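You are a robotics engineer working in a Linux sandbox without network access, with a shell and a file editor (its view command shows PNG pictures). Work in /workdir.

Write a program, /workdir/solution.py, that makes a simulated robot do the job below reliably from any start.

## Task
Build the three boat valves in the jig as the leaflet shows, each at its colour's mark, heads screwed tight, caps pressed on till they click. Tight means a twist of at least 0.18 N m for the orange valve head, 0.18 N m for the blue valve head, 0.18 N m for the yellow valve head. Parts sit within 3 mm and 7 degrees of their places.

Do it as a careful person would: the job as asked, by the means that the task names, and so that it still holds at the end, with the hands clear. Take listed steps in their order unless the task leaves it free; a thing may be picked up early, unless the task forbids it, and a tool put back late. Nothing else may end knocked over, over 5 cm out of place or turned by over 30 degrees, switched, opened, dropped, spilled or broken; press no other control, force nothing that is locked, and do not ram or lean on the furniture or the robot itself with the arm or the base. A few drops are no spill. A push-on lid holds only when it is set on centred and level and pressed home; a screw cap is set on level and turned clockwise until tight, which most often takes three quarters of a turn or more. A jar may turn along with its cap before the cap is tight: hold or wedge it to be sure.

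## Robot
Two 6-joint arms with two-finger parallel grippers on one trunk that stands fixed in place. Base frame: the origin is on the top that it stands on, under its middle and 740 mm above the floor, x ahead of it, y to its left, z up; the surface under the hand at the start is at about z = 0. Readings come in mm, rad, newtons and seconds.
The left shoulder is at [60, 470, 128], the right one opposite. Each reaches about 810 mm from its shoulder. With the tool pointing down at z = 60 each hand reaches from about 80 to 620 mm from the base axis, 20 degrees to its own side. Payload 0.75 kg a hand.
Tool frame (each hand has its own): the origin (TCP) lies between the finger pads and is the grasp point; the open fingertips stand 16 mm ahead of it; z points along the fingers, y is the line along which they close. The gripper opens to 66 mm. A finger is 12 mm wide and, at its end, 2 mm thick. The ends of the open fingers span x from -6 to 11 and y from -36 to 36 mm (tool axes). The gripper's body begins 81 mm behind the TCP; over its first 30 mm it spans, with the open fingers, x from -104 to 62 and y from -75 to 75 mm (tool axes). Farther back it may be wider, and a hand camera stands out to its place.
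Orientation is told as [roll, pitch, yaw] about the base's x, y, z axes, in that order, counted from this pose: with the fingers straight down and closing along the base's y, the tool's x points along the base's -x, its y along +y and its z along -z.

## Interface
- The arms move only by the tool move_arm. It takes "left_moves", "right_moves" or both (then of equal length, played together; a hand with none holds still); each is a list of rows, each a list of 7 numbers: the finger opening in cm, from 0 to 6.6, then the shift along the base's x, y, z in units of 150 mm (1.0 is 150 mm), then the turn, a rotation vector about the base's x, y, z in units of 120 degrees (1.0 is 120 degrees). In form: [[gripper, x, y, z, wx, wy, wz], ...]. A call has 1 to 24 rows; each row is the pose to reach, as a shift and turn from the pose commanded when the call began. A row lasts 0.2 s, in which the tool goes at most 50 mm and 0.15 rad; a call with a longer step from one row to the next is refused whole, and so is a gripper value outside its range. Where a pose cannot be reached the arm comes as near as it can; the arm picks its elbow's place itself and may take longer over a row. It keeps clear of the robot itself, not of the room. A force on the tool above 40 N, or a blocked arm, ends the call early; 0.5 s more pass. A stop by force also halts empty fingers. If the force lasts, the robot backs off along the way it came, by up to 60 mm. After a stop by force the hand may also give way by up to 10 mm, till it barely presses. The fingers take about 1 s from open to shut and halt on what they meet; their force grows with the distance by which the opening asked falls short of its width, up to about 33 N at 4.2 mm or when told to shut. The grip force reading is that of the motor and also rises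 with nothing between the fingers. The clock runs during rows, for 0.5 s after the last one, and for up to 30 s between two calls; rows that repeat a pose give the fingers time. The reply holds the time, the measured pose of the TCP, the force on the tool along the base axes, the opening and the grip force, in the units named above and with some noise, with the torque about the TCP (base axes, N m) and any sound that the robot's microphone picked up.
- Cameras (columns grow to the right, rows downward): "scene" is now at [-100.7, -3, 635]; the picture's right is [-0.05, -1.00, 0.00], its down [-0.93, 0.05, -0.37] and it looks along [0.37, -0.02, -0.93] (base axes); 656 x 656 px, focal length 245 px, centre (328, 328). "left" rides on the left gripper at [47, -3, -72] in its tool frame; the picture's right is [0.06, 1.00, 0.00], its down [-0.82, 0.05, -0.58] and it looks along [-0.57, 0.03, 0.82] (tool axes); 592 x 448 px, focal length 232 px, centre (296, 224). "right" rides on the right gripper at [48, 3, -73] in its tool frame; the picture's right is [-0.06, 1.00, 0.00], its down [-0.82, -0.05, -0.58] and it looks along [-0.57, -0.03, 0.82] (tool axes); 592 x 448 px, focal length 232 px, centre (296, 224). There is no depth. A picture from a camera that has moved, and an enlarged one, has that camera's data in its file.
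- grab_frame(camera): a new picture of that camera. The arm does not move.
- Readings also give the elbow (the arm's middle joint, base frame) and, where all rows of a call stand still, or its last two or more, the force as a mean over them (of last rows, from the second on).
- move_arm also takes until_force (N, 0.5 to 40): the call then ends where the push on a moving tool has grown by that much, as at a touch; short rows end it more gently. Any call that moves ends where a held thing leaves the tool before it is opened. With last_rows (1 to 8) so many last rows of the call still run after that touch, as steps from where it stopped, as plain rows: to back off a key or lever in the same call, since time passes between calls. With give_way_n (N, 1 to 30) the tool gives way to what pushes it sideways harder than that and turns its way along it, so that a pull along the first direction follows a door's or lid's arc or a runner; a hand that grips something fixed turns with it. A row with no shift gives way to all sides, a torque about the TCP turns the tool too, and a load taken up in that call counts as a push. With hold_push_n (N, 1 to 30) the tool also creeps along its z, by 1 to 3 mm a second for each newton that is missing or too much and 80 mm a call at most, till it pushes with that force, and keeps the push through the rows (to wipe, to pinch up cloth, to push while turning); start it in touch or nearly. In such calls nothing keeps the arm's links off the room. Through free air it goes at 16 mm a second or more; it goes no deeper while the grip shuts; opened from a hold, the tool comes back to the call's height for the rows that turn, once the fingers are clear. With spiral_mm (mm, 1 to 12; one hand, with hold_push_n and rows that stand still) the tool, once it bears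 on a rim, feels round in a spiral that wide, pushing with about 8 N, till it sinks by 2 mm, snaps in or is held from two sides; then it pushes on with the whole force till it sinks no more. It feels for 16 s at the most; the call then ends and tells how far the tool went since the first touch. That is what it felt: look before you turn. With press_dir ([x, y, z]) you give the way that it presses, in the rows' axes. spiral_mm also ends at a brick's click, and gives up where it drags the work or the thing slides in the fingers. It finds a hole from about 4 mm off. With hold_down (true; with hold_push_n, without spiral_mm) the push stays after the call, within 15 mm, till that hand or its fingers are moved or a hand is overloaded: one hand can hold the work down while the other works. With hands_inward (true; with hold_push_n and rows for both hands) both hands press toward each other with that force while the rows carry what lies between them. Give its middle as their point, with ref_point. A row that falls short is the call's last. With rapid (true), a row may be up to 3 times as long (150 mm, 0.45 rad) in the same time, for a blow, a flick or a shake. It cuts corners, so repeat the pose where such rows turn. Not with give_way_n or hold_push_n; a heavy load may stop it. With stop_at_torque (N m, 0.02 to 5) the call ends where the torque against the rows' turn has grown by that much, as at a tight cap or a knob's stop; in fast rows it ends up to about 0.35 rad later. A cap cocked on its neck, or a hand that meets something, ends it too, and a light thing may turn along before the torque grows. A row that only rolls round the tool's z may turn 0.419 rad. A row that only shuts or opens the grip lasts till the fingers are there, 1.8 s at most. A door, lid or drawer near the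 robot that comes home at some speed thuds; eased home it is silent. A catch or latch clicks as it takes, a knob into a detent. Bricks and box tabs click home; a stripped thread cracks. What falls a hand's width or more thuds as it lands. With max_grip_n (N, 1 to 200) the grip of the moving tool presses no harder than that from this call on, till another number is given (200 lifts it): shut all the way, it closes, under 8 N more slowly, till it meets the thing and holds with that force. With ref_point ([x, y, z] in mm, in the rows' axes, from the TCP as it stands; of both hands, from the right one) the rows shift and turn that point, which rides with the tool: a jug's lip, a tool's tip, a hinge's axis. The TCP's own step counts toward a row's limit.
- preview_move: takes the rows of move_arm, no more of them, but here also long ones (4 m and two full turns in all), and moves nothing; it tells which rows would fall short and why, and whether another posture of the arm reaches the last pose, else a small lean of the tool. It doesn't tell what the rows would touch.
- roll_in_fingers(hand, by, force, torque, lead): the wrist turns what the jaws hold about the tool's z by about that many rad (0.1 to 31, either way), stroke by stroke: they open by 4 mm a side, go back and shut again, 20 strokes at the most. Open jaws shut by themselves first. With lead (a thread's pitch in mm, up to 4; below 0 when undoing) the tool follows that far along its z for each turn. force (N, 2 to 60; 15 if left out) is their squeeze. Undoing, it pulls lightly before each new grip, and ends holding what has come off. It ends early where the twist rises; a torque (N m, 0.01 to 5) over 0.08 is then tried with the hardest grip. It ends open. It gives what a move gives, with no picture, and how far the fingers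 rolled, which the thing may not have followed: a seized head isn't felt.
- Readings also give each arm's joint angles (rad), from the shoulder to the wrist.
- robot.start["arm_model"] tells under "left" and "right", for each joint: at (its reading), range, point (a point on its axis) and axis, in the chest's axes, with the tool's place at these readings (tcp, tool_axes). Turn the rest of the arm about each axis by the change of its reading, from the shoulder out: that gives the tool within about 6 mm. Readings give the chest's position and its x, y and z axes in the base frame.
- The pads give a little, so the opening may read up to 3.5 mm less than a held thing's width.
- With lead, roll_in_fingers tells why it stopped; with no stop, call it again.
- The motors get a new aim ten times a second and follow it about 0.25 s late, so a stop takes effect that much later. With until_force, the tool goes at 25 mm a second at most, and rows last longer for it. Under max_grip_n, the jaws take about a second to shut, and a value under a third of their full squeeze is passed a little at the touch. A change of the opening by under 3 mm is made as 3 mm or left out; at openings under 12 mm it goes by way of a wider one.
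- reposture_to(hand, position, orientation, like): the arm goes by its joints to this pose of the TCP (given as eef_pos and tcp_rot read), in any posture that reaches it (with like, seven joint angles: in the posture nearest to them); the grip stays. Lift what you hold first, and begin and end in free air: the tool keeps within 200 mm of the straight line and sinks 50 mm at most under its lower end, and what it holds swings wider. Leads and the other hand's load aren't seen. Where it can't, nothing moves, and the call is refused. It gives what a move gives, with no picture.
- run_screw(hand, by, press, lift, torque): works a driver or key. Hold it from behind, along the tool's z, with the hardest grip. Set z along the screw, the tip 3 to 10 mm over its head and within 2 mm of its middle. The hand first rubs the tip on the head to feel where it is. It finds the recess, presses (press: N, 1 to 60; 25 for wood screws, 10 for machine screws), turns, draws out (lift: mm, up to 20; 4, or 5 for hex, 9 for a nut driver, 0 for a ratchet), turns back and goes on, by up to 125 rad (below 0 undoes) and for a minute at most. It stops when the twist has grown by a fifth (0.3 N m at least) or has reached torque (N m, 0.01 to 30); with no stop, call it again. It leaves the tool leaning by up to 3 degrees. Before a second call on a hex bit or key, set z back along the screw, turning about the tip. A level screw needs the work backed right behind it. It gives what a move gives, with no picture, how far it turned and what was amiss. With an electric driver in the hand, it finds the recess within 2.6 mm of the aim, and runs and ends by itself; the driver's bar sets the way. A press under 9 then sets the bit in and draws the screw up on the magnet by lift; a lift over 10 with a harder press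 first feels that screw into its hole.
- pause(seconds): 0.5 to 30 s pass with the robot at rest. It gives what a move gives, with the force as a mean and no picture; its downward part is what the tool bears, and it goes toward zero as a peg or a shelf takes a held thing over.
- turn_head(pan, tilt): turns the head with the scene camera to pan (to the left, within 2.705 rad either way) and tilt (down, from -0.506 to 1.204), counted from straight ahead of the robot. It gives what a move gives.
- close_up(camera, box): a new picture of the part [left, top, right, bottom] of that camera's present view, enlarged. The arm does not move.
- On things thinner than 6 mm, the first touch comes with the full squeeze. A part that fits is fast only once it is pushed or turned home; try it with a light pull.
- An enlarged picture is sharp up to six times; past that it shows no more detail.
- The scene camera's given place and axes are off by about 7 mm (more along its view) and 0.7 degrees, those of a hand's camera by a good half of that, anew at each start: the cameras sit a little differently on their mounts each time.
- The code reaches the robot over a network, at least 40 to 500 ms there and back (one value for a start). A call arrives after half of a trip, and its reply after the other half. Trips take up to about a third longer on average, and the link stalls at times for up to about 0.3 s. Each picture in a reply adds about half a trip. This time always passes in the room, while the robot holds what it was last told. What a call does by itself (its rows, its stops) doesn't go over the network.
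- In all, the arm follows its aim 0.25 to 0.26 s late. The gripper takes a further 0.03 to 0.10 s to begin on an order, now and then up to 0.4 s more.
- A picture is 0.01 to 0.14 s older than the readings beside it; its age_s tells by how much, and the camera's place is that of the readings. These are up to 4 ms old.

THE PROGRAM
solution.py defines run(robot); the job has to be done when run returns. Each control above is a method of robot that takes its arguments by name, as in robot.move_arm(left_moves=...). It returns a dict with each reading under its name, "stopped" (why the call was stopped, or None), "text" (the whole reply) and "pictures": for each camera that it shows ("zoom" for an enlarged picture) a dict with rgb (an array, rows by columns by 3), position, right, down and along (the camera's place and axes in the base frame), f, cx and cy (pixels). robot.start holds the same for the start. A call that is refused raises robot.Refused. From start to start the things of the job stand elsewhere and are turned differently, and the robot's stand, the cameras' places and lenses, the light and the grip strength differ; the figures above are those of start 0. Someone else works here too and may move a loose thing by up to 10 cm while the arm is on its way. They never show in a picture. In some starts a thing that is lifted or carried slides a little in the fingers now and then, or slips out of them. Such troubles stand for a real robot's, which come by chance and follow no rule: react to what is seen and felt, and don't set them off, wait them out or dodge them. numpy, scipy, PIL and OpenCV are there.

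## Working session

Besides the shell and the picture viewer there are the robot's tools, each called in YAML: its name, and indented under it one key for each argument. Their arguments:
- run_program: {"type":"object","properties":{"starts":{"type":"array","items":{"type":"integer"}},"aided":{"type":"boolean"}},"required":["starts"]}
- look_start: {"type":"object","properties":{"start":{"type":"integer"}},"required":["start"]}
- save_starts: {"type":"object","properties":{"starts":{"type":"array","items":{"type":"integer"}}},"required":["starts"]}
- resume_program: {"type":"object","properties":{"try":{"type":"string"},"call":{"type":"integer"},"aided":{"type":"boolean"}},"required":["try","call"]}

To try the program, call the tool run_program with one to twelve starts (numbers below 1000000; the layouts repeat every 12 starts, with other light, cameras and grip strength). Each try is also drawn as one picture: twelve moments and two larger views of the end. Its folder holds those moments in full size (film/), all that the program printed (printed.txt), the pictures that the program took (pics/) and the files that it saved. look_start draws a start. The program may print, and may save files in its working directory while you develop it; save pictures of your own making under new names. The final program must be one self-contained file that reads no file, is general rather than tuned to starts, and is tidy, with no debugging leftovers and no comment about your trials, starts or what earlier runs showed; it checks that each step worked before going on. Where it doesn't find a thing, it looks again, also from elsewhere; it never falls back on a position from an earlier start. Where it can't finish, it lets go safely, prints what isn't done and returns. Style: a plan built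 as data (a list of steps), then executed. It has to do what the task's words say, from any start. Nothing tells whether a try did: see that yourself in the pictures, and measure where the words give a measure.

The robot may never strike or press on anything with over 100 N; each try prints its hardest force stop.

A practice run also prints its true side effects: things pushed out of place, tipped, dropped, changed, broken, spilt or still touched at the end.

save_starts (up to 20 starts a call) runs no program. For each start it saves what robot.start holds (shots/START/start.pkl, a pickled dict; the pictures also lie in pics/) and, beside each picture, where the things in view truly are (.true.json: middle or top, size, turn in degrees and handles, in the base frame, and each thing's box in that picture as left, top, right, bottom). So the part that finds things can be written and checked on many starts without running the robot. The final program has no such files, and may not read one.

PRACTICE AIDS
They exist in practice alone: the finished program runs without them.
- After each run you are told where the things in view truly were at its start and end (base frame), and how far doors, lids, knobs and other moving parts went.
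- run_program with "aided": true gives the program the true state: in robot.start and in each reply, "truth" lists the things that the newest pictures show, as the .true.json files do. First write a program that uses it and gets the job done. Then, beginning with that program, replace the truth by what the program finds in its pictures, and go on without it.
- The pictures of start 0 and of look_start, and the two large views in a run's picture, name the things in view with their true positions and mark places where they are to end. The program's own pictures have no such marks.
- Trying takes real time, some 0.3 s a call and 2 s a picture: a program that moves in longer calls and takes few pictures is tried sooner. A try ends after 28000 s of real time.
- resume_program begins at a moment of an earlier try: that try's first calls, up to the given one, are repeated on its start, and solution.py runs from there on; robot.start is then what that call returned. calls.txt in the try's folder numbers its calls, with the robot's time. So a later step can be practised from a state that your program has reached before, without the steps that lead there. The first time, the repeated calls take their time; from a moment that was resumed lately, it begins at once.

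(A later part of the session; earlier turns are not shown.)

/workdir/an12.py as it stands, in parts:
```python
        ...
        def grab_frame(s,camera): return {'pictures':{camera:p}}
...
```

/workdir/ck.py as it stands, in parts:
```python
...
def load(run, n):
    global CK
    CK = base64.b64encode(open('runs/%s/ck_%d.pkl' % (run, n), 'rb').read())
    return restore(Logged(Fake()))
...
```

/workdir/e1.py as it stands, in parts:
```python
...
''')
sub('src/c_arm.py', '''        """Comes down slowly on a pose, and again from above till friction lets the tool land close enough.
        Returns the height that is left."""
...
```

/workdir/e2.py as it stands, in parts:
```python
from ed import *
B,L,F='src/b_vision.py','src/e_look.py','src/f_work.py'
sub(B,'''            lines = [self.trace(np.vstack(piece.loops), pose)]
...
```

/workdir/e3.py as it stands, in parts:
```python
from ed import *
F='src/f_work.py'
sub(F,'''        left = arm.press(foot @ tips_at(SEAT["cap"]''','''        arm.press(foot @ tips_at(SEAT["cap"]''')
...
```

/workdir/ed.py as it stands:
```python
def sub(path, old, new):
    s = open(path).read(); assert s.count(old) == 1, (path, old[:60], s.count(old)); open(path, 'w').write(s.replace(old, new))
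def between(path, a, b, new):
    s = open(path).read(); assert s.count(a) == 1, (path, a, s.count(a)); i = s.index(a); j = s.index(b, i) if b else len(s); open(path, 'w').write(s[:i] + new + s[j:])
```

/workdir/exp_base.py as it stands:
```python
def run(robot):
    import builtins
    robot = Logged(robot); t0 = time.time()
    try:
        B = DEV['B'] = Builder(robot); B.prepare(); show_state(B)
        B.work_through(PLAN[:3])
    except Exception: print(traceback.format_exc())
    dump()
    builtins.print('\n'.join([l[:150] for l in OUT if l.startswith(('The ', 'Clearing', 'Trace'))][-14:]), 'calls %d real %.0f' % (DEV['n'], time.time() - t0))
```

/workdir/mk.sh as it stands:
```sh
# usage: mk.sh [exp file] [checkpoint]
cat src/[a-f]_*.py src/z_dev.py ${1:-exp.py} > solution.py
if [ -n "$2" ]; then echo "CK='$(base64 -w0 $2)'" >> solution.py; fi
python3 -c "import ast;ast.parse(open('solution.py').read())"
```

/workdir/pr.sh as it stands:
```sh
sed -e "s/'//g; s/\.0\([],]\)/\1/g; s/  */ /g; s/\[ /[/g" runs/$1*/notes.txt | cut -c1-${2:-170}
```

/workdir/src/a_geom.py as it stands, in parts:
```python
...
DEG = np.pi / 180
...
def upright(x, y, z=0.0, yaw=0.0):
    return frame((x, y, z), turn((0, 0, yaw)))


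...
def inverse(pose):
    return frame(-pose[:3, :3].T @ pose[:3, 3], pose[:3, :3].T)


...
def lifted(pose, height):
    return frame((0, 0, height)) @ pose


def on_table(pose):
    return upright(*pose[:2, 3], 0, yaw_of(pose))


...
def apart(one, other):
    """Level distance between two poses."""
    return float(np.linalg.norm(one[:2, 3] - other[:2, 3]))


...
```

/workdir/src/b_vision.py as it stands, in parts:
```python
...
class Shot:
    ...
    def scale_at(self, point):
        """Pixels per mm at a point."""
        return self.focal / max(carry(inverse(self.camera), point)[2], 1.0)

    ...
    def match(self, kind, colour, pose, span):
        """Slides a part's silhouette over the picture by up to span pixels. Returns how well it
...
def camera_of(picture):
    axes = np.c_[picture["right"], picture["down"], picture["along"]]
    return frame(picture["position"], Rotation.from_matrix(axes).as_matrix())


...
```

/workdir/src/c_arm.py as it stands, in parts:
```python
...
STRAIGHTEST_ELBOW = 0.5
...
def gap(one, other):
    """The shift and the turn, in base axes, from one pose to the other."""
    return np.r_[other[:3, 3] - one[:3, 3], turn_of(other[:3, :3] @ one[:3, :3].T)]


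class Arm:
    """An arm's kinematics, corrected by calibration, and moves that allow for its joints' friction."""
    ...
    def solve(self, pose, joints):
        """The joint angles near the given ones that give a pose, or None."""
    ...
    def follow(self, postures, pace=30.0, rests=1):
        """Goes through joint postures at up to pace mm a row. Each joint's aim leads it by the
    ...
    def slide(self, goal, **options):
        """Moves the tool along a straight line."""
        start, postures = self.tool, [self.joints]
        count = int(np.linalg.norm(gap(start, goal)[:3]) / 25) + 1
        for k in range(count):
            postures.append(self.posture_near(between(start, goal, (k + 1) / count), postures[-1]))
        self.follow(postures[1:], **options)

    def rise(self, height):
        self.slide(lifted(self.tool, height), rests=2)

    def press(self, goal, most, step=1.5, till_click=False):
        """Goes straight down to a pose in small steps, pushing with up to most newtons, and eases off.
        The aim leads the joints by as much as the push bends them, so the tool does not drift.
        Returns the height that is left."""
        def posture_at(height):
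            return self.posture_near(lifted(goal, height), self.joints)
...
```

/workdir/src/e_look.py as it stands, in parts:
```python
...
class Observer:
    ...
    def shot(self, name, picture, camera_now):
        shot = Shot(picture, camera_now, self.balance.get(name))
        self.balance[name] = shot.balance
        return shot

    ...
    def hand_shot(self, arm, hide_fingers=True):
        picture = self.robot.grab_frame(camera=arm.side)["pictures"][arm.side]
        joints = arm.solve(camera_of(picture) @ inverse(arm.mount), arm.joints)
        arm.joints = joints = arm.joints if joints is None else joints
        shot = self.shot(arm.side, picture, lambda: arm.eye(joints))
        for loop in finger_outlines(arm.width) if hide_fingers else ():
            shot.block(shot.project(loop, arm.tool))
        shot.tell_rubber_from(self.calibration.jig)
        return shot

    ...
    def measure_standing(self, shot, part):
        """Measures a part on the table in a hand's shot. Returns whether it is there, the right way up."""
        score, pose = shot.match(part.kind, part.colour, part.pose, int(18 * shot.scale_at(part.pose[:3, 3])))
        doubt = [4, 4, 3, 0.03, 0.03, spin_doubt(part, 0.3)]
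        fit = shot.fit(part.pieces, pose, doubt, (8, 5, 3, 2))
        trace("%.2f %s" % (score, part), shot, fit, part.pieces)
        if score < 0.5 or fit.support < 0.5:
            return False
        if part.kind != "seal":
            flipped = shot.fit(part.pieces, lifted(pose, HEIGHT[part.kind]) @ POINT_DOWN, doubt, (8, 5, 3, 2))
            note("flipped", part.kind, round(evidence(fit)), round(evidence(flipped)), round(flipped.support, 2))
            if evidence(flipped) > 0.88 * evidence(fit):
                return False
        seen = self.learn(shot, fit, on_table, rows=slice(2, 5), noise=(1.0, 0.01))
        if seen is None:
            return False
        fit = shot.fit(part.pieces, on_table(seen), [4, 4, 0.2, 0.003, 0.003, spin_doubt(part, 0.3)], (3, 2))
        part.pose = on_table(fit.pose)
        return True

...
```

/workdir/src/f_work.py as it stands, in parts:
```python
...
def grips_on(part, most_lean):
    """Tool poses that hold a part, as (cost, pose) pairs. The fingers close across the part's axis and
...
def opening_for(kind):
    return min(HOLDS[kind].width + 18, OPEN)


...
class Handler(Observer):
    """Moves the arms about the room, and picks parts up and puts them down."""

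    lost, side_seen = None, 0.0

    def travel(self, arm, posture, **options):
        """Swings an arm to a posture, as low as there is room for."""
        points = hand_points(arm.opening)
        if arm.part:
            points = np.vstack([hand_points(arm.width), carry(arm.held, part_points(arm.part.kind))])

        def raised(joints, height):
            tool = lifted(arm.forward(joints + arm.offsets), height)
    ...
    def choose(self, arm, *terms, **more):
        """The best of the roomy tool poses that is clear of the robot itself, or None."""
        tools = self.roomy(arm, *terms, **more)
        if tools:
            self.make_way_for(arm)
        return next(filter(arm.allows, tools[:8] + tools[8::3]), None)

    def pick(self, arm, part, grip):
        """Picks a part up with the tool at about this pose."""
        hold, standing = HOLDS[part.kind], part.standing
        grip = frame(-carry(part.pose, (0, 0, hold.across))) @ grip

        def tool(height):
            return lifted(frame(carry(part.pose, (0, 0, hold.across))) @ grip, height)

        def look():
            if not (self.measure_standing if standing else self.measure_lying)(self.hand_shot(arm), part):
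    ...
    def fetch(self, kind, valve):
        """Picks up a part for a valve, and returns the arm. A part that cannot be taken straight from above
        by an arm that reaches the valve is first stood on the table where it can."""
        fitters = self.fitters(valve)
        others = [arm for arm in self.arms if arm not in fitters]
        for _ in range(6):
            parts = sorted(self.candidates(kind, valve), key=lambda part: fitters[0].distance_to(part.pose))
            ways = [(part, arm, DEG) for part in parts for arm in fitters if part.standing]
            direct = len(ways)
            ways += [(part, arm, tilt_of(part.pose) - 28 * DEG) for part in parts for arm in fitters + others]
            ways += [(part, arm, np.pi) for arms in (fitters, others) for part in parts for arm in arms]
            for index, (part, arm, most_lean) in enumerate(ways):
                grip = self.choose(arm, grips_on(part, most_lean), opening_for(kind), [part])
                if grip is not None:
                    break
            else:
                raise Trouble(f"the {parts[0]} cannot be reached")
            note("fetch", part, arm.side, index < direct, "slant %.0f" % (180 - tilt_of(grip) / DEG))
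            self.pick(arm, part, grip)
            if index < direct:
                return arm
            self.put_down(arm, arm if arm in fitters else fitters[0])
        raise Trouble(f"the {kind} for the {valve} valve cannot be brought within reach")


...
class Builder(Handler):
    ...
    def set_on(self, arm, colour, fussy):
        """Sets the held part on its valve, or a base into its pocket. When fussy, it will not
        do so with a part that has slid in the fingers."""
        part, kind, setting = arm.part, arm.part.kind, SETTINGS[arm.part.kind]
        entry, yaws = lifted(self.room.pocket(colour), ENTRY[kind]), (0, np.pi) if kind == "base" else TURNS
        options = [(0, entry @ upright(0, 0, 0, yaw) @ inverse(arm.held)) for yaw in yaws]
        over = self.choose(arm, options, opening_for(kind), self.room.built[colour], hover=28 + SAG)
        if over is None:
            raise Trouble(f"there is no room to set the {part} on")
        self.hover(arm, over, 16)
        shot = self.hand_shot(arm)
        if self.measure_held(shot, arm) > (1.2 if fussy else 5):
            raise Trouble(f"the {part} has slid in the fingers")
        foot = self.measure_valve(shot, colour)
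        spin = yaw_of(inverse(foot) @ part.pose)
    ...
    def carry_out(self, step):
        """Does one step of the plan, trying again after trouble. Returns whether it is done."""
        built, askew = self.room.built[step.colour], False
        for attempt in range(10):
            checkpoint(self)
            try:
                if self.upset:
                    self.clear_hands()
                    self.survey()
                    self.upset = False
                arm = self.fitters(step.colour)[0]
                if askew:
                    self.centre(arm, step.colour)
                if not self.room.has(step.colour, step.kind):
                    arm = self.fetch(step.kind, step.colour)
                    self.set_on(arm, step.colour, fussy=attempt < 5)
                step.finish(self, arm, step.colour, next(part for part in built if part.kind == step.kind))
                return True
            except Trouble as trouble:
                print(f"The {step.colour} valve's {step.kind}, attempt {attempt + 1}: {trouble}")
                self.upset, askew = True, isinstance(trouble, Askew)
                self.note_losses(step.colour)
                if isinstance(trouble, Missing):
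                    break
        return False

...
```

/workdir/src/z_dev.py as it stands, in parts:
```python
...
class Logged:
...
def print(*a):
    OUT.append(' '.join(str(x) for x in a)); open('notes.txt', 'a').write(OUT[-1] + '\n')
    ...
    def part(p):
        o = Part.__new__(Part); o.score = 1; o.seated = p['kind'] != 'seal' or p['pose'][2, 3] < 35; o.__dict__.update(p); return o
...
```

```bash
cd /workdir && cp -r src old/src_041 && python3 - <<'E'
from ed import sub
sub('src/e_look.py', '''        picture = self.robot.grab_frame(camera=arm.side)["pictures"][arm.side]
        joints = arm.solve(camera_of(picture) @ inverse(arm.mount), arm.joints)
        arm.joints = joints = arm.joints if joints is None else joints
''', '''        """A picture from a hand at rest. Its camera is placed by the arm's readings, like the moves that follow."""
        picture, joints = self.robot.grab_frame(camera=arm.side)["pictures"][arm.side], arm.joints
''')
sub('src/f_work.py', '''    lost, side_seen = None, 0.0
''', '''    lost, side_seen, tried = None, 0.0, ()
''')
sub('src/f_work.py', '''    def pick(self, arm, part, grip):
''', '''    def choose_anew(self, arm, options, *terms, **more):
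        """Like choose, but shuns the poses that the present step has tried already."""
        def repeats(tool):
            return sum(apart(tool, other) < 30 and np.linalg.norm(gap(tool, other)[3:]) < 0.7 for other in self.tried)
        best = self.choose(arm, [(cost + 4 * repeats(tool), tool) for cost, tool in options], *terms, **more)
        if best is not None:
            self.tried += (best,)
        return best

    def pick(self, arm, part, grip):
''')
sub('src/f_work.py', 'grip = self.choose(arm, grips_on(part, most_lean)', 'grip = self.choose_anew(arm, grips_on(part, most_lean)')
sub('src/f_work.py', 'over = self.choose(arm, options, opening_for(kind)', 'over = self.choose_anew(arm, options, opening_for(kind)')
sub('src/f_work.py', 'built, askew = self.room.built[step.colour], False', 'built, askew, self.tried = self.room.built[step.colour], False, ()')
E
grep -n "hand_shot(" src/f_work.py; cat exp_full.py; sh mk.sh exp_base.py
```

```text
135:                    shot = self.hand_shot(arm)
177:            if not (self.measure_standing if standing else self.measure_lying)(self.hand_shot(arm), part):
194:        if not holds_on(arm) or (self.measure_held(self.hand_shot(arm), arm) > 6 and standing):
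272:                    shots.append(self.hand_shot(arm))
289:                    self.take_in([self.hand_shot(arm)])
397:        shot = self.hand_shot(arm)
437:            foot = self.measure_pocket(self.hand_shot(arm), colour)
460:            shot = self.hand_shot(arm)
def run(robot):
    import builtins
    robot = Logged(robot); t0 = time.time(); undone = PLAN
    try:
        if 'CK' in globals(): B = restore(robot)
        else: B = DEV['B'] = Builder(robot); B.prepare(); show_state(B)
        undone = [s for s in PLAN if not any(p.kind == s.kind and (p.seated or p is not B.room.built[s.colour][-1]) for p in B.room.built[s.colour])]
        for _ in range(3): undone = B.work_through(undone)
        B.retire()
    except Exception: print(traceback.format_exc())
    dump()
    builtins.print('\n'.join([l[:150] for l in OUT if l.startswith(('The ', 'Clearing', 'DROP', 'Trace'))][-14:]), 'undone', [s[:2] for s in undone], 'calls %d real %.0f' % (DEV['n'], time.time() - t0))
```

run_program:
  starts: [200,206,202]
  aided: true

```text
start 200: the program ran to its end; ended at 332 s after 252 calls; force stops 0; side effects: none; picture: runs/043_start200/film.png
truly, at the start (base frame, mm): orange valve base middle [381.0, 403.0, 17.0], turned 173.0 degrees; white poppet middle [296.0, 124.0, 13.0], turned -118.0 degrees; black seal middle [-43.0, 215.0, 4.0], turned -61.0 degrees; blue valve base middle [146.0, 114.0, 17.0], turned 141.0 degrees; white poppet middle [140.0, 243.0, 13.0], turned 97.0 degrees; black seal middle [225.0, 415.0, 4.0], turned 92.0 degrees; yellow valve base middle [307.0, -88.0, 17.0], turned 176.0 degrees; white poppet middle [201.0, 343.0, 13.0], turned -19.0 degrees; black seal middle [413.0, 213.0, 4.0], turned 21.0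 degrees; orange valve head middle [323.0, -263.0, 14.0], turned -159.0 degrees; orange dust cap middle [193.0, -502.0, 8.0], turned -56.0 degrees; blue valve head middle [58.0, -265.0, 14.0], turned -152.0 degrees; blue dust cap middle [228.0, -321.0, 8.0], turned -101.0 degrees; yellow valve head middle [142.0, -308.0, 14.0], turned -103.0 degrees; yellow dust cap middle [190.0, -384.0, 8.0], turned -4.0 degrees; leaflet middle [508.0, -144.0, 133.0], turned -82.0 degrees
truly, at the end (base frame, mm): orange valve base middle [170.0, -5.0, 30.0], turned -91.0 degrees; white poppet middle [296.0, 124.0, 13.0], turned -118.0 degrees; black seal middle [-43.0, 215.0, 4.0], turned -61.0 degrees; blue valve base middle [171.0, -100.0, 30.0], turned 90.0 degrees; white poppet middle [140.0, 243.0, 13.0], turned 97.0 degrees; black seal middle [225.0, 415.0, 4.0], turned 92.0 degrees; yellow valve base middle [170.0, -196.0, 30.0], turned -90.0 degrees; white poppet middle [201.0, 343.0, 13.0], turned -19.0 degrees; black seal middle [413.0, 213.0, 4.0], turned 21.0 degrees; orange valve head middle [323.0, -263.0, 14.0], turned -159.0 degrees; orange dust cap middle [193.0, -502.0, 8.0], turned -56.0 degrees; blue valve head middle [58.0, -265.0, 14.0], turned -152.0 degrees; yellow valve head middle [142.0, -308.0, 14.0], turned -103.0 degrees; yellow dust cap middle [190.0, -384.0, 8.0], turned -4.0 degrees; leaflet middle [508.0, -144.0, 133.0], turned -82.0 degrees
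The orange valve's base, attempt 1: the orange base has slid in the fingers calls 252 real 365

start 206: the program ran to its end; ended at 292 s after 181 calls; force stops 0; side effects: none; picture: runs/043_start206/film.png
truly, at the start (base frame, mm): orange valve base middle [382.0, 276.0, 17.0], turned -100.0 degrees; white poppet middle [399.0, 415.0, 13.0], turned 161.0 degrees; black seal middle [91.0, -32.0, 4.0], turned 149.0 degrees; blue valve base middle [383.0, -41.0, 17.0], turned -83.0 degrees; white poppet middle [234.0, 326.0, 13.0], turned -1.0 degrees; black seal middle [204.0, 264.0, 4.0], turned -75.0 degrees; yellow valve base middle [358.0, 77.0, 17.0], turned 100.0 degrees; white poppet middle [141.0, 133.0, 13.0], turned -99.0 degrees; black seal middle [203.0, 485.0, 4.0], turned 132.0 degrees; orange valve head middle [412.0, -151.0, 14.0], turned -31.0 degrees; orange dust cap middle [360.0, -398.0, 8.0], turned 108.0 degrees; blue valve head middle [191.0, -181.0, 14.0], turned 107.0 degrees; blue dust cap middle [587.0, -304.0, 8.0], turned 35.0 degrees; yellow valve head middle [420.0, -252.0, 14.0], turned -90.0 degrees; yellow dust cap middle [164.0, -334.0, 8.0], turned -152.0 degrees; leaflet middle [602.0, -10.0, 133.0], turned -84.0 degrees
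truly, at the end (base frame, mm): orange valve base middle [270.0, 95.0, 30.0], turned -90.0 degrees; white poppet middle [399.0, 415.0, 13.0], turned 161.0 degrees; black seal middle [91.0, -32.0, 4.0], turned 149.0 degrees; blue valve base middle [270.0, -1.0, 30.0], turned -90.0 degrees; white poppet middle [234.0, 326.0, 13.0], turned -1.0 degrees; black seal middle [204.0, 264.0, 4.0], turned -75.0 degrees; yellow valve base middle [271.0, -95.0, 30.0], turned 90.0 degrees; white poppet middle [141.0, 133.0, 13.0], turned -99.0 degrees; black seal middle [203.0, 485.0, 4.0], turned 132.0 degrees; orange valve head middle [412.0, -151.0, 14.0], turned -31.0 degrees; orange dust cap middle [360.0, -398.0, 8.0], turned 108.0 degrees; blue valve head middle [191.0, -181.0, 14.0], turned 107.0 degrees; blue dust cap middle [587.0, -304.0, 8.0], turned 35.0 degrees; yellow valve head middle [420.0, -252.0, 14.0], turned -90.0 degrees; yellow dust cap middle [164.0, -334.0, 8.0], turned -152.0 degrees; leaflet middle [602.0, -10.0, 133.0], turned -84.0 degrees
The yellow valve's base, attempt 1: the right hand was stopped: stopped in row 10 (right hand): the held thing left the tool; the commanded pose is no calls 181 real 290

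start 202: the program ran to its end; ended at 153 s after 101 calls; force stops 0; side effects: none; picture: runs/043_start202/film.png
truly, at the start (base frame, mm): orange valve base middle [566.0, 274.0, 17.0], turned -59.0 degrees; white poppet middle [260.0, 398.0, 13.0], turned 147.0 degrees; black seal middle [157.0, 343.0, 4.0], turned 152.0 degrees; blue valve base middle [360.0, 9.0, 17.0], turned 117.0 degrees; white poppet middle [146.0, 6.0, 13.0], turned 65.0 degrees; black seal middle [72.0, 234.0, 4.0], turned 23.0 degrees; yellow valve base middle [282.0, 150.0, 17.0], turned 65.0 degrees; white poppet middle [199.0, 128.0, 13.0], turned 31.0 degrees; black seal middle [405.0, 480.0, 4.0], turned -105.0 degrees; orange valve head middle [390.0, -140.0, 14.0], turned -179.0 degrees; orange dust cap middle [313.0, -414.0, 8.0], turned -6.0 degrees; blue valve head middle [46.0, -229.0, 14.0], turned 133.0 degrees; blue dust cap middle [377.0, -320.0, 8.0], turned 37.0 degrees; yellow valve head middle [281.0, -245.0, 14.0], turned 105.0 degrees; yellow dust cap middle [214.0, -415.0, 8.0], turned -96.0 degrees; leaflet middle [602.0, -31.0, 133.0], turned -81.0 degrees
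truly, at the end (base frame, mm): orange valve base middle [270.0, 45.0, 30.0], turned -90.0 degrees; white poppet middle [260.0, 398.0, 13.0], turned 147.0 degrees; black seal middle [157.0, 343.0, 4.0], turned 152.0 degrees; blue valve base middle [360.0, 9.0, 17.0], turned 117.0 degrees; white poppet middle [146.0, 6.0, 13.0], turned 65.0 degrees; black seal middle [72.0, 234.0, 4.0], turned 23.0 degrees; yellow valve base middle [282.0, 150.0, 17.0], turned 65.0 degrees; white poppet middle [199.0, 128.0, 13.0], turned 31.0 degrees; black seal middle [405.0, 480.0, 4.0], turned -105.0 degrees; orange valve head middle [390.0, -140.0, 14.0], turned -179.0 degrees; orange dust cap middle [313.0, -414.0, 8.0], turned -6.0 degrees; blue valve head middle [46.0, -229.0, 14.0], turned 133.0 degrees; blue dust cap middle [377.0, -320.0, 8.0], turned 37.0 degrees; yellow valve head middle [281.0, -245.0, 14.0], turned 105.0 degrees; yellow dust cap middle [214.0, -415.0, 8.0], turned -96.0 degrees; leaflet middle [602.0, -31.0, 133.0], turned -81.0 degrees
The blue valve's base, attempt 7: the right hand cannot reach there
The blue valve's base, attempt 8: the right hand cannot reach there
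The blue valve's base, attempt 9: the right hand cannot reach there
The blue valve's base, attempt 10: the right hand cannot reach there
The yellow valve's base, attempt 1: the right hand cannot reach there
The yellow valve's base, attempt 2: the right hand cannot reach there
The yellow valve's base, attempt 3: the right hand cannot reach there
The yellow valve's base, attempt 4: the right hand cannot reach there
The yellow valve's base, attempt 5: the right hand cannot reach there
The yellow valve's base, attempt 6: the right hand cannot reach there
The yellow valve's base, attempt 7: the right hand cannot reach there
The yellow valve's base, attempt 8: the right hand cannot reach there
The yellow valve's base, attempt 9: the right hand cannot reach there
The yellow valve's base, attempt 10: the right hand cannot reach there calls 101 real 146
```

```bash
cd /workdir && sh pr.sh 043_start202 220 | sed -n 28,110p
```

```text
[34] #13 jig sup 0.99 n 194 [268.09 -46.42 -1.9 ] yaw 0.7 tilt 0.2 
[34] travel right 69 1
[36] #14 jig sup 0.83 n 207 [270.66 -46.29 2.44] yaw 0.5 tilt 1.1 
[36] travel right 29 1
[39] #15 jig sup 0.92 n 311 [270.04 -46.59 0.73] yaw 0.7 tilt 0.5 
[39] travel right 55 1
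[43] survey [(white poppet, [146, 8], 0.95), (white poppet, [198, 131], 0.94), (yellow head, [284, -242], 0.94), (yellow base, [280, 153], 0.93), (orange head, [392, -136], 0.93), (blue head, [50, -227], 0.93), (blue bas
[43] patches [(black, -60, 20), (white, 0, -40), (white, 0, 40), (white, 60, 0), (white, 60, 20), (white, 220, 60), (white, 260, 20), (white, 260, 40), (white, 280, -140), (white, 280, -40)]
left offsets [-0.98 0.16 -0.23 0.5 2.29 3.95] mount [4.06 -1.81 4.15 -0.06 -0.05 -0.02] play [3. 11. 6. 2.2 1.5 1.5]
right offsets [0.07 -0.08 -0.01 1.91 -1.55 2.99] mount [0.25 -1.94 7.32 0.22 -0. -0.35] play [3. 11. 6. 2.2 1.5 1.5]
scene [2.43 1.53 8.47 0.19 -0.86 -0.73] jig [270.49 -46.45 0.08 0.69]
leaflet (array([506.54, -47.5 ]), np.float64(8.9)) rail 743.0
loose [(white poppet, [146, 8]), (white poppet, [198, 131]), (yellow head, [284, -242]), (yellow base, [280, 153]), (orange head, [392, -136]), (blue head, [50, -227]), (blue base, [362, 12]), (blue cap, [381, -315]), (w
[43] ===== base orange
[44] preview 
[44] fetch orange base left True slant 0
[44] travel left 14 1
[46] #16 0.97 orange base sup 0.88 n 183 [562.64 281.27 -1.01] yaw 122.3 tilt 0.5 TRUE [566, 274, 17] yaw -59.0 tilt 0 err [-3.49 7.23 -1.01]
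[46] flipped base 150 -13 0.23
[48] #17 0.97 orange base sup 0.82 n 228 [562.91 281.29 -0.47] yaw 122.2 tilt 0.7 TRUE [566, 274, 17] yaw -59.0 tilt 0 err [-3.31 7.3 -0.47]
[48] flipped base 168 -21 0.2
[52] press 3.8/0/-0/1.8 1.5/0/-1/1.8 -0.6/0/-1/0.5
[54] gripped 34.0 24.8
[55] #18 held orange base sup 0.79 n 222 [562.8 281.57 0.06] yaw 122.1 tilt 0.5 TRUE [566, 274, 17] yaw -59.0 tilt 0 err [-3.33 7.51 0.06]
[55] held change [-0.11 0.15 -0.06 -0.07 -0.49 0.04] 34.0
[55] tips [-0.23 -0.37 22.11]
[57] preview 
[57] travel left 19 3
[61] #19 held orange base sup 0.81 n 222 [269.59 49.13 39.22] yaw 90.7 tilt 0.6 TRUE [270, 46, 56] yaw -90.0 tilt 0 err [-0.47 3.29 0.22]
[61] held change [0.04 0.03 -0.07 0.11 0.14 0.01] 34.0
[61] #20 jig sup 0.95 n 306 [270.24 -46. 0.82] yaw 0.7 tilt 0.4 
[61] jig off [-0.23 0.25 1.17 0.34 0.09 0.02]
[66] press 4.9/0/-1/1.6 3.2/0/-2/0.1 1.6/0/-2/0.6 0.3/0/-2/0.2
[73] press 7.4/0/-1/0.3 4.8/0/-1/0.5 4.6/0/-1/0.1 2.8/0/0/0.2 1.3/0/-1/0.3 0.5/0/-0/0.2 -0.1/0/2/0.2
[73] set orange base -0.14762924354621987
[77] #21 jig sup 0.95 n 322 [270.49 -45.95 0.54] yaw 0.6 tilt 0.3 
[77] jig off [0.17 0.3 0.84 0.31 0.12 -0.06]
[77] #22 orange base sup 0.80 n 215 [269.19 48.37 13.96] yaw 90.5 tilt 0.3 TRUE [270, 45, 30] yaw -90.0 tilt 0 err [-0.79 3.28 0.96]
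[77] base off [-0.28 -0.61 -0.1 -0.02 -0.05 -0.1 ]
[77] ===== base blue
[77] travel left 32 1
[79] preview 
[79] fetch blue base right True slant 0
[79] travel right 33 1
[81] #23 0.68 blue base sup 0.34 n 181 [362.68 14.06 -1. ] yaw 5.4 tilt 1.4 TRUE [360, 9, 17] yaw 117.0 tilt 0 err [2.43 5.39 -1.01]
The blue valves base, attempt 1: the blue base is not where it was
The blue valves base, attempt 2: the right hand cannot reach there
The blue valves base, attempt 3: the right hand cannot reach there
The blue valves base, attempt 4: the right hand cannot reach there
The blue valves base, attempt 5: the right hand cannot reach there
The blue valves base, attempt 6: the right hand cannot reach there
The blue valves base, attempt 7: the right hand cannot reach there
The blue valves base, attempt 8: the right hand cannot reach there
The blue valves base, attempt 9: the right hand cannot reach there
The blue valves base, attempt 10: the right hand cannot reach there
[91] ===== base yellow
The yellow valves base, attempt 1: the right hand cannot reach there
The yellow valves base, attempt 2: the right hand cannot reach there
The yellow valves base, attempt 3: the right hand cannot reach there
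The yellow valves base, attempt 4: the right hand cannot reach there
The yellow valves base, attempt 5: the right hand cannot reach there
The yellow valves base, attempt 6: the right hand cannot reach there
The yellow valves base, attempt 7: the right hand cannot reach there
The yellow valves base, attempt 8: the right hand cannot reach there
The yellow valves base, attempt 9: the right hand cannot reach there
The yellow valves base, attempt 10: the right hand cannot reach there
```

```bash
cd /workdir && grep -h "jig off\|^\[.*set \|^The " runs/043_start200/notes.txt runs/043_start206/notes.txt | cut -c1-160
```

```text
The orange valve's base, attempt 1: the orange base has slid in the fingers
[99] jig off [-0.4  -0.08  0.15  0.07  0.04 -0.02]
[127] set orange base 0.40634162353866543
[131] jig off [-0.16 -0.13 -0.15  0.14  0.02  0.15]
[197] jig off [-0.82  0.98  0.03  0.13  0.05  0.07]
[211] set blue base 0.39863867837892286
[215] jig off [-0.51  0.58  0.1   0.04 -0.02  0.04]
[233] jig off [-0.93  0.5  -0.23 -0.02  0.06  0.17]
[248] set yellow base 0.5101578111535332
[252] jig off [-0.87  0.04 -0.14  0.01  0.04  0.03]
[62] jig off [-0.26 -0.41  0.6   0.22  0.01  0.02]
[73] set orange base -0.15076189852601374
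[77] jig off [-0.4   0.17  0.62  0.26  0.19  0.06]
[110] jig off [-0.39  0.86 -0.59 -0.   -0.12  0.15]
[121] set blue base 0.3425975359231188
[125] jig off [-0.76  0.59 -0.73  0.06 -0.1   0.24]
The yellow valve's base, attempt 1: the right hand was stopped: stopped in row 10 (right hand): the held thing left the tool; the commanded pose is now the meas
[164] jig off [ 0.24 -0.14 -0.18 -0.21  0.17 -0.1 ]
[177] set yellow base 0.5536699489980705
[181] jig off [-0.19 -0.3  -0.17 -0.17  0.19 -0.01]
```

```bash
cd /workdir && python3 - <<'E'
import pickle, numpy as np
L = pickle.load(open('runs/043_start202/log.pkl','rb'))
for e in L:
    r = e['reply']
    if 76 <= e['n'] <= 86:
        print(e['n'], e['call'], r.get('time'), r.get('right_eef_pos'), r.get('right_tcp_rot'), r.get('right_joint angles'), r.get('right_grip_width'), r.get('right_contact_force'), r.get('stopped'))
        rows = e['args'].get('right_moves')
        if rows and e['call']=='move_arm': print(np.round(np.array(rows) * [10,150,150,150,120,120,120],1))
E
ls runs/043_start202/ | head -60
```

```text
76 move_arm 119.1 [326.0, -480.3, 234.9] [-0.035, 0.014, 0.04] [-0.012, -0.298, 0.0, 1.862, -0.035, 1.592, -0.052] 66.0 [1.6, 0.2, -0.9] None
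77 grab_frame None None None None None None None
78 move_arm 123.3 [326.0, -480.3, 235.0] [-0.035, 0.014, 0.04] [-0.012, -0.298, 0.0, 1.862, -0.035, 1.592, -0.052] 66.0 [0.6, 1.4, 0.2] None
79 preview_move None None None None None None None
80 move_arm 128.0 [360.5, 7.8, 89.9] [-0.042, 0.033, 0.836] [1.021, 0.913, 0.0, 0.576, -0.035, 1.695, 0.182] 52.9 [-6.3, -8.5, -2.4] None
[[ 5.280e+01  2.390e+01  2.010e+01 -2.900e+00  2.000e-01  1.200e+00
   2.800e+00]
 [ 5.280e+01  4.420e+01  4.030e+01 -1.400e+00  2.000e-01  1.200e+00
   5.500e+00]
 [ 5.280e+01  6.300e+01  6.300e+01 -1.400e+00  1.000e-01  1.200e+00
   8.200e+00]
 [ 5.280e+01  7.980e+01  8.790e+01 -2.900e+00  1.000e-01  1.200e+00
   1.080e+01]
 [ 5.280e+01  9.450e+01  1.149e+02 -5.900e+00  0.000e+00  1.100e+00
   1.350e+01]
 [ 5.280e+01  1.068e+02  1.437e+02 -1.040e+01 -0.000e+00  1.100e+00
   1.610e+01]
 [ 5.280e+01  1.163e+02  1.742e+02 -1.630e+01 -0.000e+00  1.100e+00
   1.880e+01]
 [ 5.280e+01  1.229e+02  2.059e+02 -2.370e+01 -1.000e-01  1.000e+00
   2.150e+01]
 [ 5.280e+01  1.264e+02  2.387e+02 -3.240e+01 -1.000e-01  1.000e+00
   2.410e+01]
 [ 5.280e+01  1.266e+02  2.720e+02 -4.230e+01 -1.000e-01  1.000e+00
   2.680e+01]
 [ 5.280e+01  1.235e+02  3.055e+02 -5.360e+01 -2.000e-01  1.000e+00
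   2.940e+01]
 [ 5.280e+01  1.170e+02  3.390e+02 -6.590e+01 -2.000e-01  9.000e-01
   3.210e+01]
 [ 5.280e+01  1.070e+02  3.718e+02 -7.940e+01 -2.000e-01  9.000e-01
   3.480e+01]
 [ 5.280e+01  9.370e+01  4.038e+02 -9.390e+01 -2.000e-01  9.000e-01
   3.740e+01]
 [ 5.280e+01  7.720e+01  4.345e+02 -1.094e+02 -3.000e-01  8.000e-01
   4.010e+01]
 [ 5.280e+01  5.750e+01  4.635e+02 -1.257e+02 -3.000e-01  8.000e-01
   4.280e+01]
 [ 5.280e+01  3.480e+01  4.905e+02 -1.427e+02 -3.000e-01  7.000e-01
   4.540e+01]
 [ 5.280e+01  3.480e+01  4.905e+02 -1.427e+02 -3.000e-01  7.000e-01
   4.540e+01]
 [ 5.280e+01  3.480e+01  4.905e+02 -1.427e+02 -3.000e-01  7.000e-01
   4.540e+01]]
81 grab_frame None None None None None None None
82 move_arm 129.1 [362.5, 8.0, 90.8] [-0.04, 0.03, 0.832] [1.019, 0.915, 0.0, 0.567, -0.035, 1.696, 0.182] 52.9 [3.2, 5.7, 0.3] None
[[52.8  1.6 -1.4  4.5  0.3 -0.3 -0.1]]
83 move_arm 130.5 [362.0, 7.3, 92.5] [-0.042, 0.033, 0.833] [1.019, 0.918, 0.0, 0.557, -0.035, 1.709, 0.182] 61.0 [-4.9, -7.6, -1.8] None
[[60.9  0.   0.   0.   0.   0.   0. ]
 [60.9  0.   0.   0.   0.   0.   0. ]
 [60.9  0.   0.   0.   0.   0.   0. ]]
84 move_arm 132.0 [362.1, 7.2, 85.3] [-0.042, 0.035, 0.832] [1.019, 0.913, 0.0, 0.588, -0.035, 1.682, 0.182] 66.0 [6.5, 8.2, 1.5] None
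[[66.  0.  0.  0.  0.  0.  0.]
 [66.  0.  0.  0.  0.  0.  0.]
 [66.  0.  0.  0.  0.  0.  0.]]
85 move_arm 133.2 [362.1, 7.1, 85.3] [-0.042, 0.035, 0.832] [1.019, 0.913, 0.0, 0.59, -0.035, 1.682, 0.182] 66.0 [4.8, 7.6, 0.5] None
[[66.  0.  0.  0.  0.  0.  0.]
 [66.  0.  0.  0.  0.  0.  0.]
 [66.  0.  0.  0.  0.  0.  0.]]
86 move_arm 134.5 [362.1, 7.0, 85.4] [-0.042, 0.035, 0.832] [1.019, 0.913, 0.0, 0.59, -0.035, 1.682, 0.182] 66.0 [4.0, 6.6, 0.8] None
[[66.  0.  0.  0.  0.  0.  0.]
 [66.  0.  0.  0.  0.  0.  0.]
 [66.  0.  0.  0.  0.  0.  0.]]
calls.txt
ck_100.pkl
ck_43.pkl
ck_77.pkl
ck_81.pkl
ck_83.pkl
ck_84.pkl
ck_85.pkl
ck_86.pkl
ck_87.pkl
ck_88.pkl
ck_89.pkl
ck_90.pkl
ck_91.pkl
ck_92.pkl
ck_93.pkl
ck_94.pkl
ck_95.pkl
ck_96.pkl
ck_97.pkl
ck_98.pkl
ck_99.pkl
film
film.png
log.pkl
notes.txt
pics
printed.txt
shots.pkl
solution.py
start.pkl
t001.jpg
t002.jpg
t003.jpg
t004.jpg
t005.jpg
t006.jpg
t007.jpg
t008.jpg
t009.jpg
t010.jpg
t011.jpg
t012.jpg
t013.jpg
t014.jpg
t015.jpg
t016.jpg
t017.jpg
t018.jpg
t019.jpg
t020.jpg
t021.jpg
t022.jpg
t023.jpg
```

View /workdir/runs/043_start202/t023.jpg

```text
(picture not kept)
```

```bash
cd /workdir && grep -h "survey" runs/043_start202/notes.txt | head -3; python3 - <<'E'
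import pickle, numpy as np
for n in (43, 77):
    d = pickle.load(open('runs/043_start202/ck_%d.pkl' % n,'rb'))
    for p in d['loose']:
        if p['kind']=='base': print(n, p['colour'], p['pose'][:3,3].round(1), np.degrees(np.arctan2(-p['pose'][0,1], p['pose'][1,1])).round(0), round(p['score'],2))
E
sed -n '/def match/,/def lying_guesses/p' src/b_vision.py
```

```text
[8] survey [('white poppet', [146.0, 8.0], 0.95), ('white poppet', [200.0, 131.0], 0.94), ('yellow head', [279.0, -244.0], 0.94), ('yellow base', [283.0, 151.0], 0.93), ('orange head', [389.0, -140.0], 0.93), ('white poppet', [263.0, 399.0], 0.92), ('blue head', [45.0, -225.0], 0.92), ('blue base', [362.0, 8.0], 0.92), ('orange base', [569.0, 273.0], 0.92), ('blue cap', [374.0, -319.0], 0.91), ('yellow cap', [210.0, -412.0], 0.9), ('orange cap', [309.0, -411.0], 0.89), ('black seal', [74.0, 235.0], 0.75), ('black seal', [408.0, 478.0], 0.72), ('black seal', [160.0, 344.0], 0.7)]
[43] survey [('white poppet', [146.0, 8.0], 0.95), ('white poppet', [198.0, 131.0], 0.94), ('yellow head', [284.0, -242.0], 0.94), ('yellow base', [280.0, 153.0], 0.93), ('orange head', [392.0, -136.0], 0.93), ('blue head', [50.0, -227.0], 0.93), ('blue base', [362.0, 12.0], 0.91), ('blue cap', [381.0, -315.0], 0.91), ('white poppet', [255.0, 400.0], 0.91), ('orange base', [564.0, 280.0], 0.91), ('yellow cap', [219.0, -411.0], 0.9), ('orange cap', [318.0, -409.0], 0.9), ('black seal', [70.0, 233.0], 0.73), ('black seal', [154.0, 343.0], 0.69), ('black seal', [399.0, 482.0], 0.69)]
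43 yellow [279.9 153.    0. ] 60.0 0.93
43 blue [362.5  11.5   0. ] -0.0 0.91
43 orange [563.6 279.9   0. ] 120.0 0.91
77 yellow [279.9 153.    0. ] 60.0 0.93
77 blue [362.5  11.5   0. ] -0.0 0.91
    def match(self, kind, colour, pose, span):
        """Slides a part's silhouette over the picture by up to span pixels. Returns how well it
        covers its colour at best (up to 1), and the pose for that."""
        pieces = part_pieces(kind, colour)
        pixels = np.vstack([self.outline(piece, pose) for piece, _ in pieces])
        rim = max(2, int(round(3.5 * self.scale_at(pose[:3, 3]))))
        corner = np.floor(pixels.min(0)).astype(int) - rim - 1
        size = np.ceil(pixels.max(0)).astype(int) + rim + 1 - corner
        if size.max() > 500:
            return 0.0, pose
        inside = self.silhouette(pieces, pose, corner, size, see_through=kind == "seal")
        around = cv2.dilate(inside, cv2.getStructuringElement(cv2.MORPH_ELLIPSE, (2 * rim + 1,) * 2)) - inside
        move = np.float32([[1, 0, span - corner[0]], [0, 1, span - corner[1]]])
        clear, own = (cv2.warpAffine(image, move, tuple(size + 2 * span), flags=cv2.INTER_NEAREST)
                      for image in (self.clear.astype(np.float32), self.masks[colour] * self.clear))

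        def share(image, region):
            return cv2.matchTemplate(image, region.astype(np.float32), cv2.TM_CCORR) / max(region.sum(), 1)
        seen = share(clear, inside)
        score = share(own, inside) / np.maximum(seen, 0.05) - np.maximum(1 - seen / 0.6, 0)
        score -= share(own, around) / np.maximum(share(clear, around), 0.3)
        _, best, _, spot = cv2.minMaxLoc(score)
        middle = carry(pose, (0, 0, HEIGHT[kind] / 2))
        shift = self.on_level(self.project(middle) + spot - span, middle[2]) - middle
        return best, frame(shift) @ pose

    def patches(self, colour, height):
        """The places, at a height, of those patches of a colour that may be parts, and their sizes in mm."""
        mask = cv2.morphologyEx(np.uint8(self.masks[colour] * self.clear > 0.6), cv2.MORPH_OPEN, np.ones((2, 2)))
        _, _, boxes, middles = cv2.connectedComponentsWithStats(mask)
        found = []
        for box, middle in zip(boxes[1:], middles[1:]):
            place = self.on_level(middle + 0.5, height)
            scale = self.scale_at(place)
            if 180 < box[4] / scale ** 2 < 12000 and max(box[2:4]) / scale < 220:
                found.append((place, max(box[2:4]) / scale))
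        return found

    def table_share(self, place, radius):
        """How much of a ring round a place shows the table."""
        pixels = self.project(circle(radius, 0) + (*place, 0))
        clear = self.sample(self.clear, pixels) > 0
        return self.sample(self.masks["table"], pixels)[clear].sum() / max(clear.sum(), 12)

    def standing_parts(self, kinds, colour, wanted):
        """Parts of one colour that stand on the table where wanted(place) allows,
        as (score, kind, pose), the best first."""
        found = []
        for place, size in self.patches(colour, HEIGHT[kinds[0]] / 3):
            scale = self.scale_at(place)
            for kind in kinds if wanted(place[:2]) else ():
                span = int(max(size / 2 - 0.5 * RADIUS[kind], 6) * scale) + 2
                _, pose = self.match(kind, colour, upright(*place[:2]), span)
                yaws = np.arange(0, 180, 15) * DEG if kind == "base" else [0.0]
                score, pose = max((self.match(kind, colour, upright(*pose[:2, 3], 0, yaw), int(5 * scale) + 2)
                                   for yaw in yaws), key=lambda result: result[0])
                if score > 0.55 and self.table_share(pose[:2, 3], RADIUS[kind] + 14) > 0.4:
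                    found.append((score, kind, pose))
        return distinct(found)

    def crowds(self, colour, near, radius):
        """The places round a point where there is enough of a colour for a part of this radius, the densest first."""
        grid = np.moveaxis(np.mgrid[-110:111:2.0, -110:111:2.0, 20:21], 0, -1)[:, :, 0] + (*near[:2], 0)
        seen = self.sample(self.masks[colour] * self.clear, self.project(grid))
        dense = cv2.GaussianBlur(seen, (0, 0), 0.38 * radius)
        peaks = (dense == cv2.dilate(dense, np.ones((11, 11)))) & (dense > 0.08)
        return grid[peaks][np.argsort(-dense[peaks])][:6]

    def lying_guesses(self, kind, colour, place, floors):
```

```bash
cd /workdir && python3 - <<'E'
from ed import sub
sub('src/e_look.py', '''        score, pose = shot.match(part.kind, part.colour, part.pose, int(18 * shot.scale_at(part.pose[:3, 3])))
''', '''        score, pose = shot.match_turned(part.kind, part.colour, part.pose, int(18 * shot.scale_at(part.pose[:3, 3])))
''')
sub('src/b_vision.py', '''    def patches(self, colour, height):
''', '''    def match_turned(self, kind, colour, pose, span):
        """The best match of a standing part at any turn, which only a base shows."""
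        spins = np.arange(0, 180, 15) * DEG if kind == "base" else [0.0]
        return max((self.match(kind, colour, pose @ upright(0, 0, 0, spin), span) for spin in spins),
                   key=lambda result: result[0])

    def patches(self, colour, height):
''')
sub('src/b_vision.py', '''                yaws = np.arange(0, 180, 15) * DEG if kind == "base" else [0.0]
                score, pose = max((self.match(kind, colour, upright(*pose[:2, 3], 0, yaw), int(5 * scale) + 2)
                                   for yaw in yaws), key=lambda result: result[0])
''', '''                score, pose = self.match_turned(kind, colour, on_table(pose), int(5 * scale) + 2)
''')
sub('src/c_arm.py', '''    def rise(self, height):
        self.slide(lifted(self.tool, height), rests=2)
''', '''    def rise(self, height):
        """Lifts the tool straight up, or as far as a stretched arm can."""
        for share in (1.0, 0.75, 0.5, 0.25):
            goal = lifted(self.tool, share * height)
            posture = self.solve(goal, self.joints + self.offsets)
            if posture is not None and posture[2] > STRAIGHTEST_ELBOW - 0.08:
                return self.slide(goal, rests=2)
''')
E
sed -n '/^class Shot/,/def project/p' src/b_vision.py; ls t_*.py; grep -n "posture_near\|\.slide(" src/f_work.py
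cat > t_reach.py <<'E'
import pickle, sys, glob, numpy as np
src = ''.join(open(f).read() for f in sorted(glob.glob('src/[a-f]_*.py')))
def note(*a): pass
exec(src)
class R: pass
robot = R(); robot.start = pickle.load(open('runs/043_start202/start.pkl','rb'))
a = Arm(robot, 'right'); print(a.limits)
a.joints = np.array([1.019, 0.913, 0.59, -0.035, 1.682, 0.182])
for h in range(0, 50, 5):
    print(h, a.solve(lifted(a.tool, h), a.joints))
E
python3 t_reach.py
```

```text
class Shot:
    """One picture, the pose of its camera, and what can be measured in it."""

    def __init__(self, picture, camera_now, balance=None):
        self.camera_now, self.camera = camera_now, camera_now()
        self.focal, self.centre = picture["f"], np.array([picture["cx"], picture["cy"]])
        self.rgb = cv2.GaussianBlur(np.asarray(picture["rgb"], np.float32), (0, 0), 0.8)
        self.size = np.array(self.rgb.shape[1::-1])
        self.clear = np.ones(self.rgb.shape[:2], np.uint8)
        table = self.table_colour()
        self.balance = TABLE_TINT * table[1] / table if balance is None else balance
        self.masks = self.colour_masks(table[1])

    def table_colour(self):
        """The usual colour of the greener part of what lies where the table is."""
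        pixels = np.mgrid[2:self.size[0]:6, 2:self.size[1]:6].reshape(2, -1).T
        places, colours = self.on_level(pixels, 0), self.rgb[pixels[:, 1], pixels[:, 0]]
        red, green, blue = colours.T
        lead = (2 * green - red - blue) / (green + 30)
        likely = (np.abs(places[:, :2] - (280, 0)) < (380, 650)).all(1) & (green > 50)
        likely &= (blue > 0.65 * green) & (blue < 1.15 * green) & (red < 1.1 * green)
        if likely.sum() < 20:
            return TABLE_TINT * max(np.median(green), 50)
        return np.median(colours[likely & (lead >= 0.7 * np.quantile(lead[likely], 0.9))], axis=0)

    def colour_masks(self, usual):
        """What has which colour; light and dark are judged against the table nearby."""
        rgb = self.rgb * self.balance.astype(np.float32)
        hue, strength, value = np.moveaxis(cv2.cvtColor(rgb, cv2.COLOR_RGB2HSV), 2, 0)
        greenness = (rgb[..., 1] - rgb[..., 0]) / (rgb[..., 1] + 10)
        table = (greenness > 0.11) & (hue > 100) & (hue < 195) & (value > 0.4 * usual)
        light, share = (cv2.GaussianBlur(np.float32(image[::8, ::8]), (0, 0), 6) for image in (value * table, table))
        level = cv2.resize(np.float32((light + 0.02 * usual) / (share + 0.02)), tuple(self.size))
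        masks = {name: (hue > low) & (hue < high) & (strength > 0.5) & (value > 0.14 * level)
                 for name, (low, high) in HUES.items()}
        tinted = np.any(list(masks.values()), axis=0)
        masks["table"] = table & (value > 0.55 * level)
        masks["white"] = (greenness < 0.11) & (strength < 0.25) & (value > 0.62 * level)
        masks["black"] = (value < 0.45 * level) & ~tinted
        masks["dark"] = (value < 0.62 * level) & ~tinted & ~masks["table"]
        masks["lightness"] = np.where(tinted, 1, value / level)
        return {name: mask.astype(np.float32) for name, mask in masks.items()}

    def tell_rubber_from(self, jig):
        """Adds the mask of what is clearly darker than the jig's top."""
        pixels = self.project(np.vstack([rectangle(0, 0, 44, half, JIG_TOP) for half in (47, 138)]), jig)
        top = self.sample(self.masks["lightness"], pixels)[self.sample(self.clear, pixels) > 0]
        top = top[(top > 0.3) & (top < 0.75)]
        usual = np.median(top) if len(top) > 10 else 0.55
        self.masks["rubber"] = np.clip(3.4 - 4 * self.masks["lightness"] / usual, 0, 1).astype(np.float32)

    def project(self, points, pose=np.eye(4)):
t_col.py
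t_creep.py
t_drops.py
t_flip.py
t_hang.py
t_jam.py
t_ly1.py
t_lying.py
t_mount.py
t_mount2.py
t_names.py
t_pop.py
t_press.py
t_rect.py
t_ref.py
t_seal.py
t_slide.py
t_tips.py
t_top.py
t_vis.py
185:        arm.slide(tool(max(depth + 8, 16)), rests=2)
205:        arm.slide(lifted(tool, height), rests=2)
245:        arm.slide(lifted(tool, 9), pace=6)
271:                    arm.slide(view @ frame((0, aside, 0)), rests=3)
428:            arm.slide(lifted(goal, 20), rests=2)
521:        arm.slide(foot @ tips_at(lid[2, 3] + HEIGHT["cap"] + 7, yaw), pace=4)
[[-3.05433  3.05433]
 [-1.81514  1.22173]
 [ 0.03491  3.10669]
 [-3.05433  3.05433]
 [-1.8326   2.19911]
 [-3.05433  3.05433]]
0 [ 1.019  0.913  0.59  -0.035  1.682  0.182]
5 [ 1.01899997  0.9164029   0.56676305 -0.03508448  1.70182186  0.18129829]
10 [ 1.01899995  0.92097404  0.54124147 -0.03518925  1.72275935  0.18055309]
15 [ 1.01899992  0.92698365  0.5128912  -0.03531882  1.74508611  0.17975315]
20 [ 1.01899989  0.93484593  0.48087738 -0.03548     1.7692225   0.17888124]
25 [ 1.01899986  0.94525791  0.44379394 -0.03568406  1.79587705  0.17790844]
30 [ 1.01899983  0.9595815   0.39889201 -0.03595264  1.82643574  0.17677836]
35 [ 1.0189998   0.98136653  0.3390042  -0.03634104  1.86451361  0.17534446]
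40 None
45 None
```

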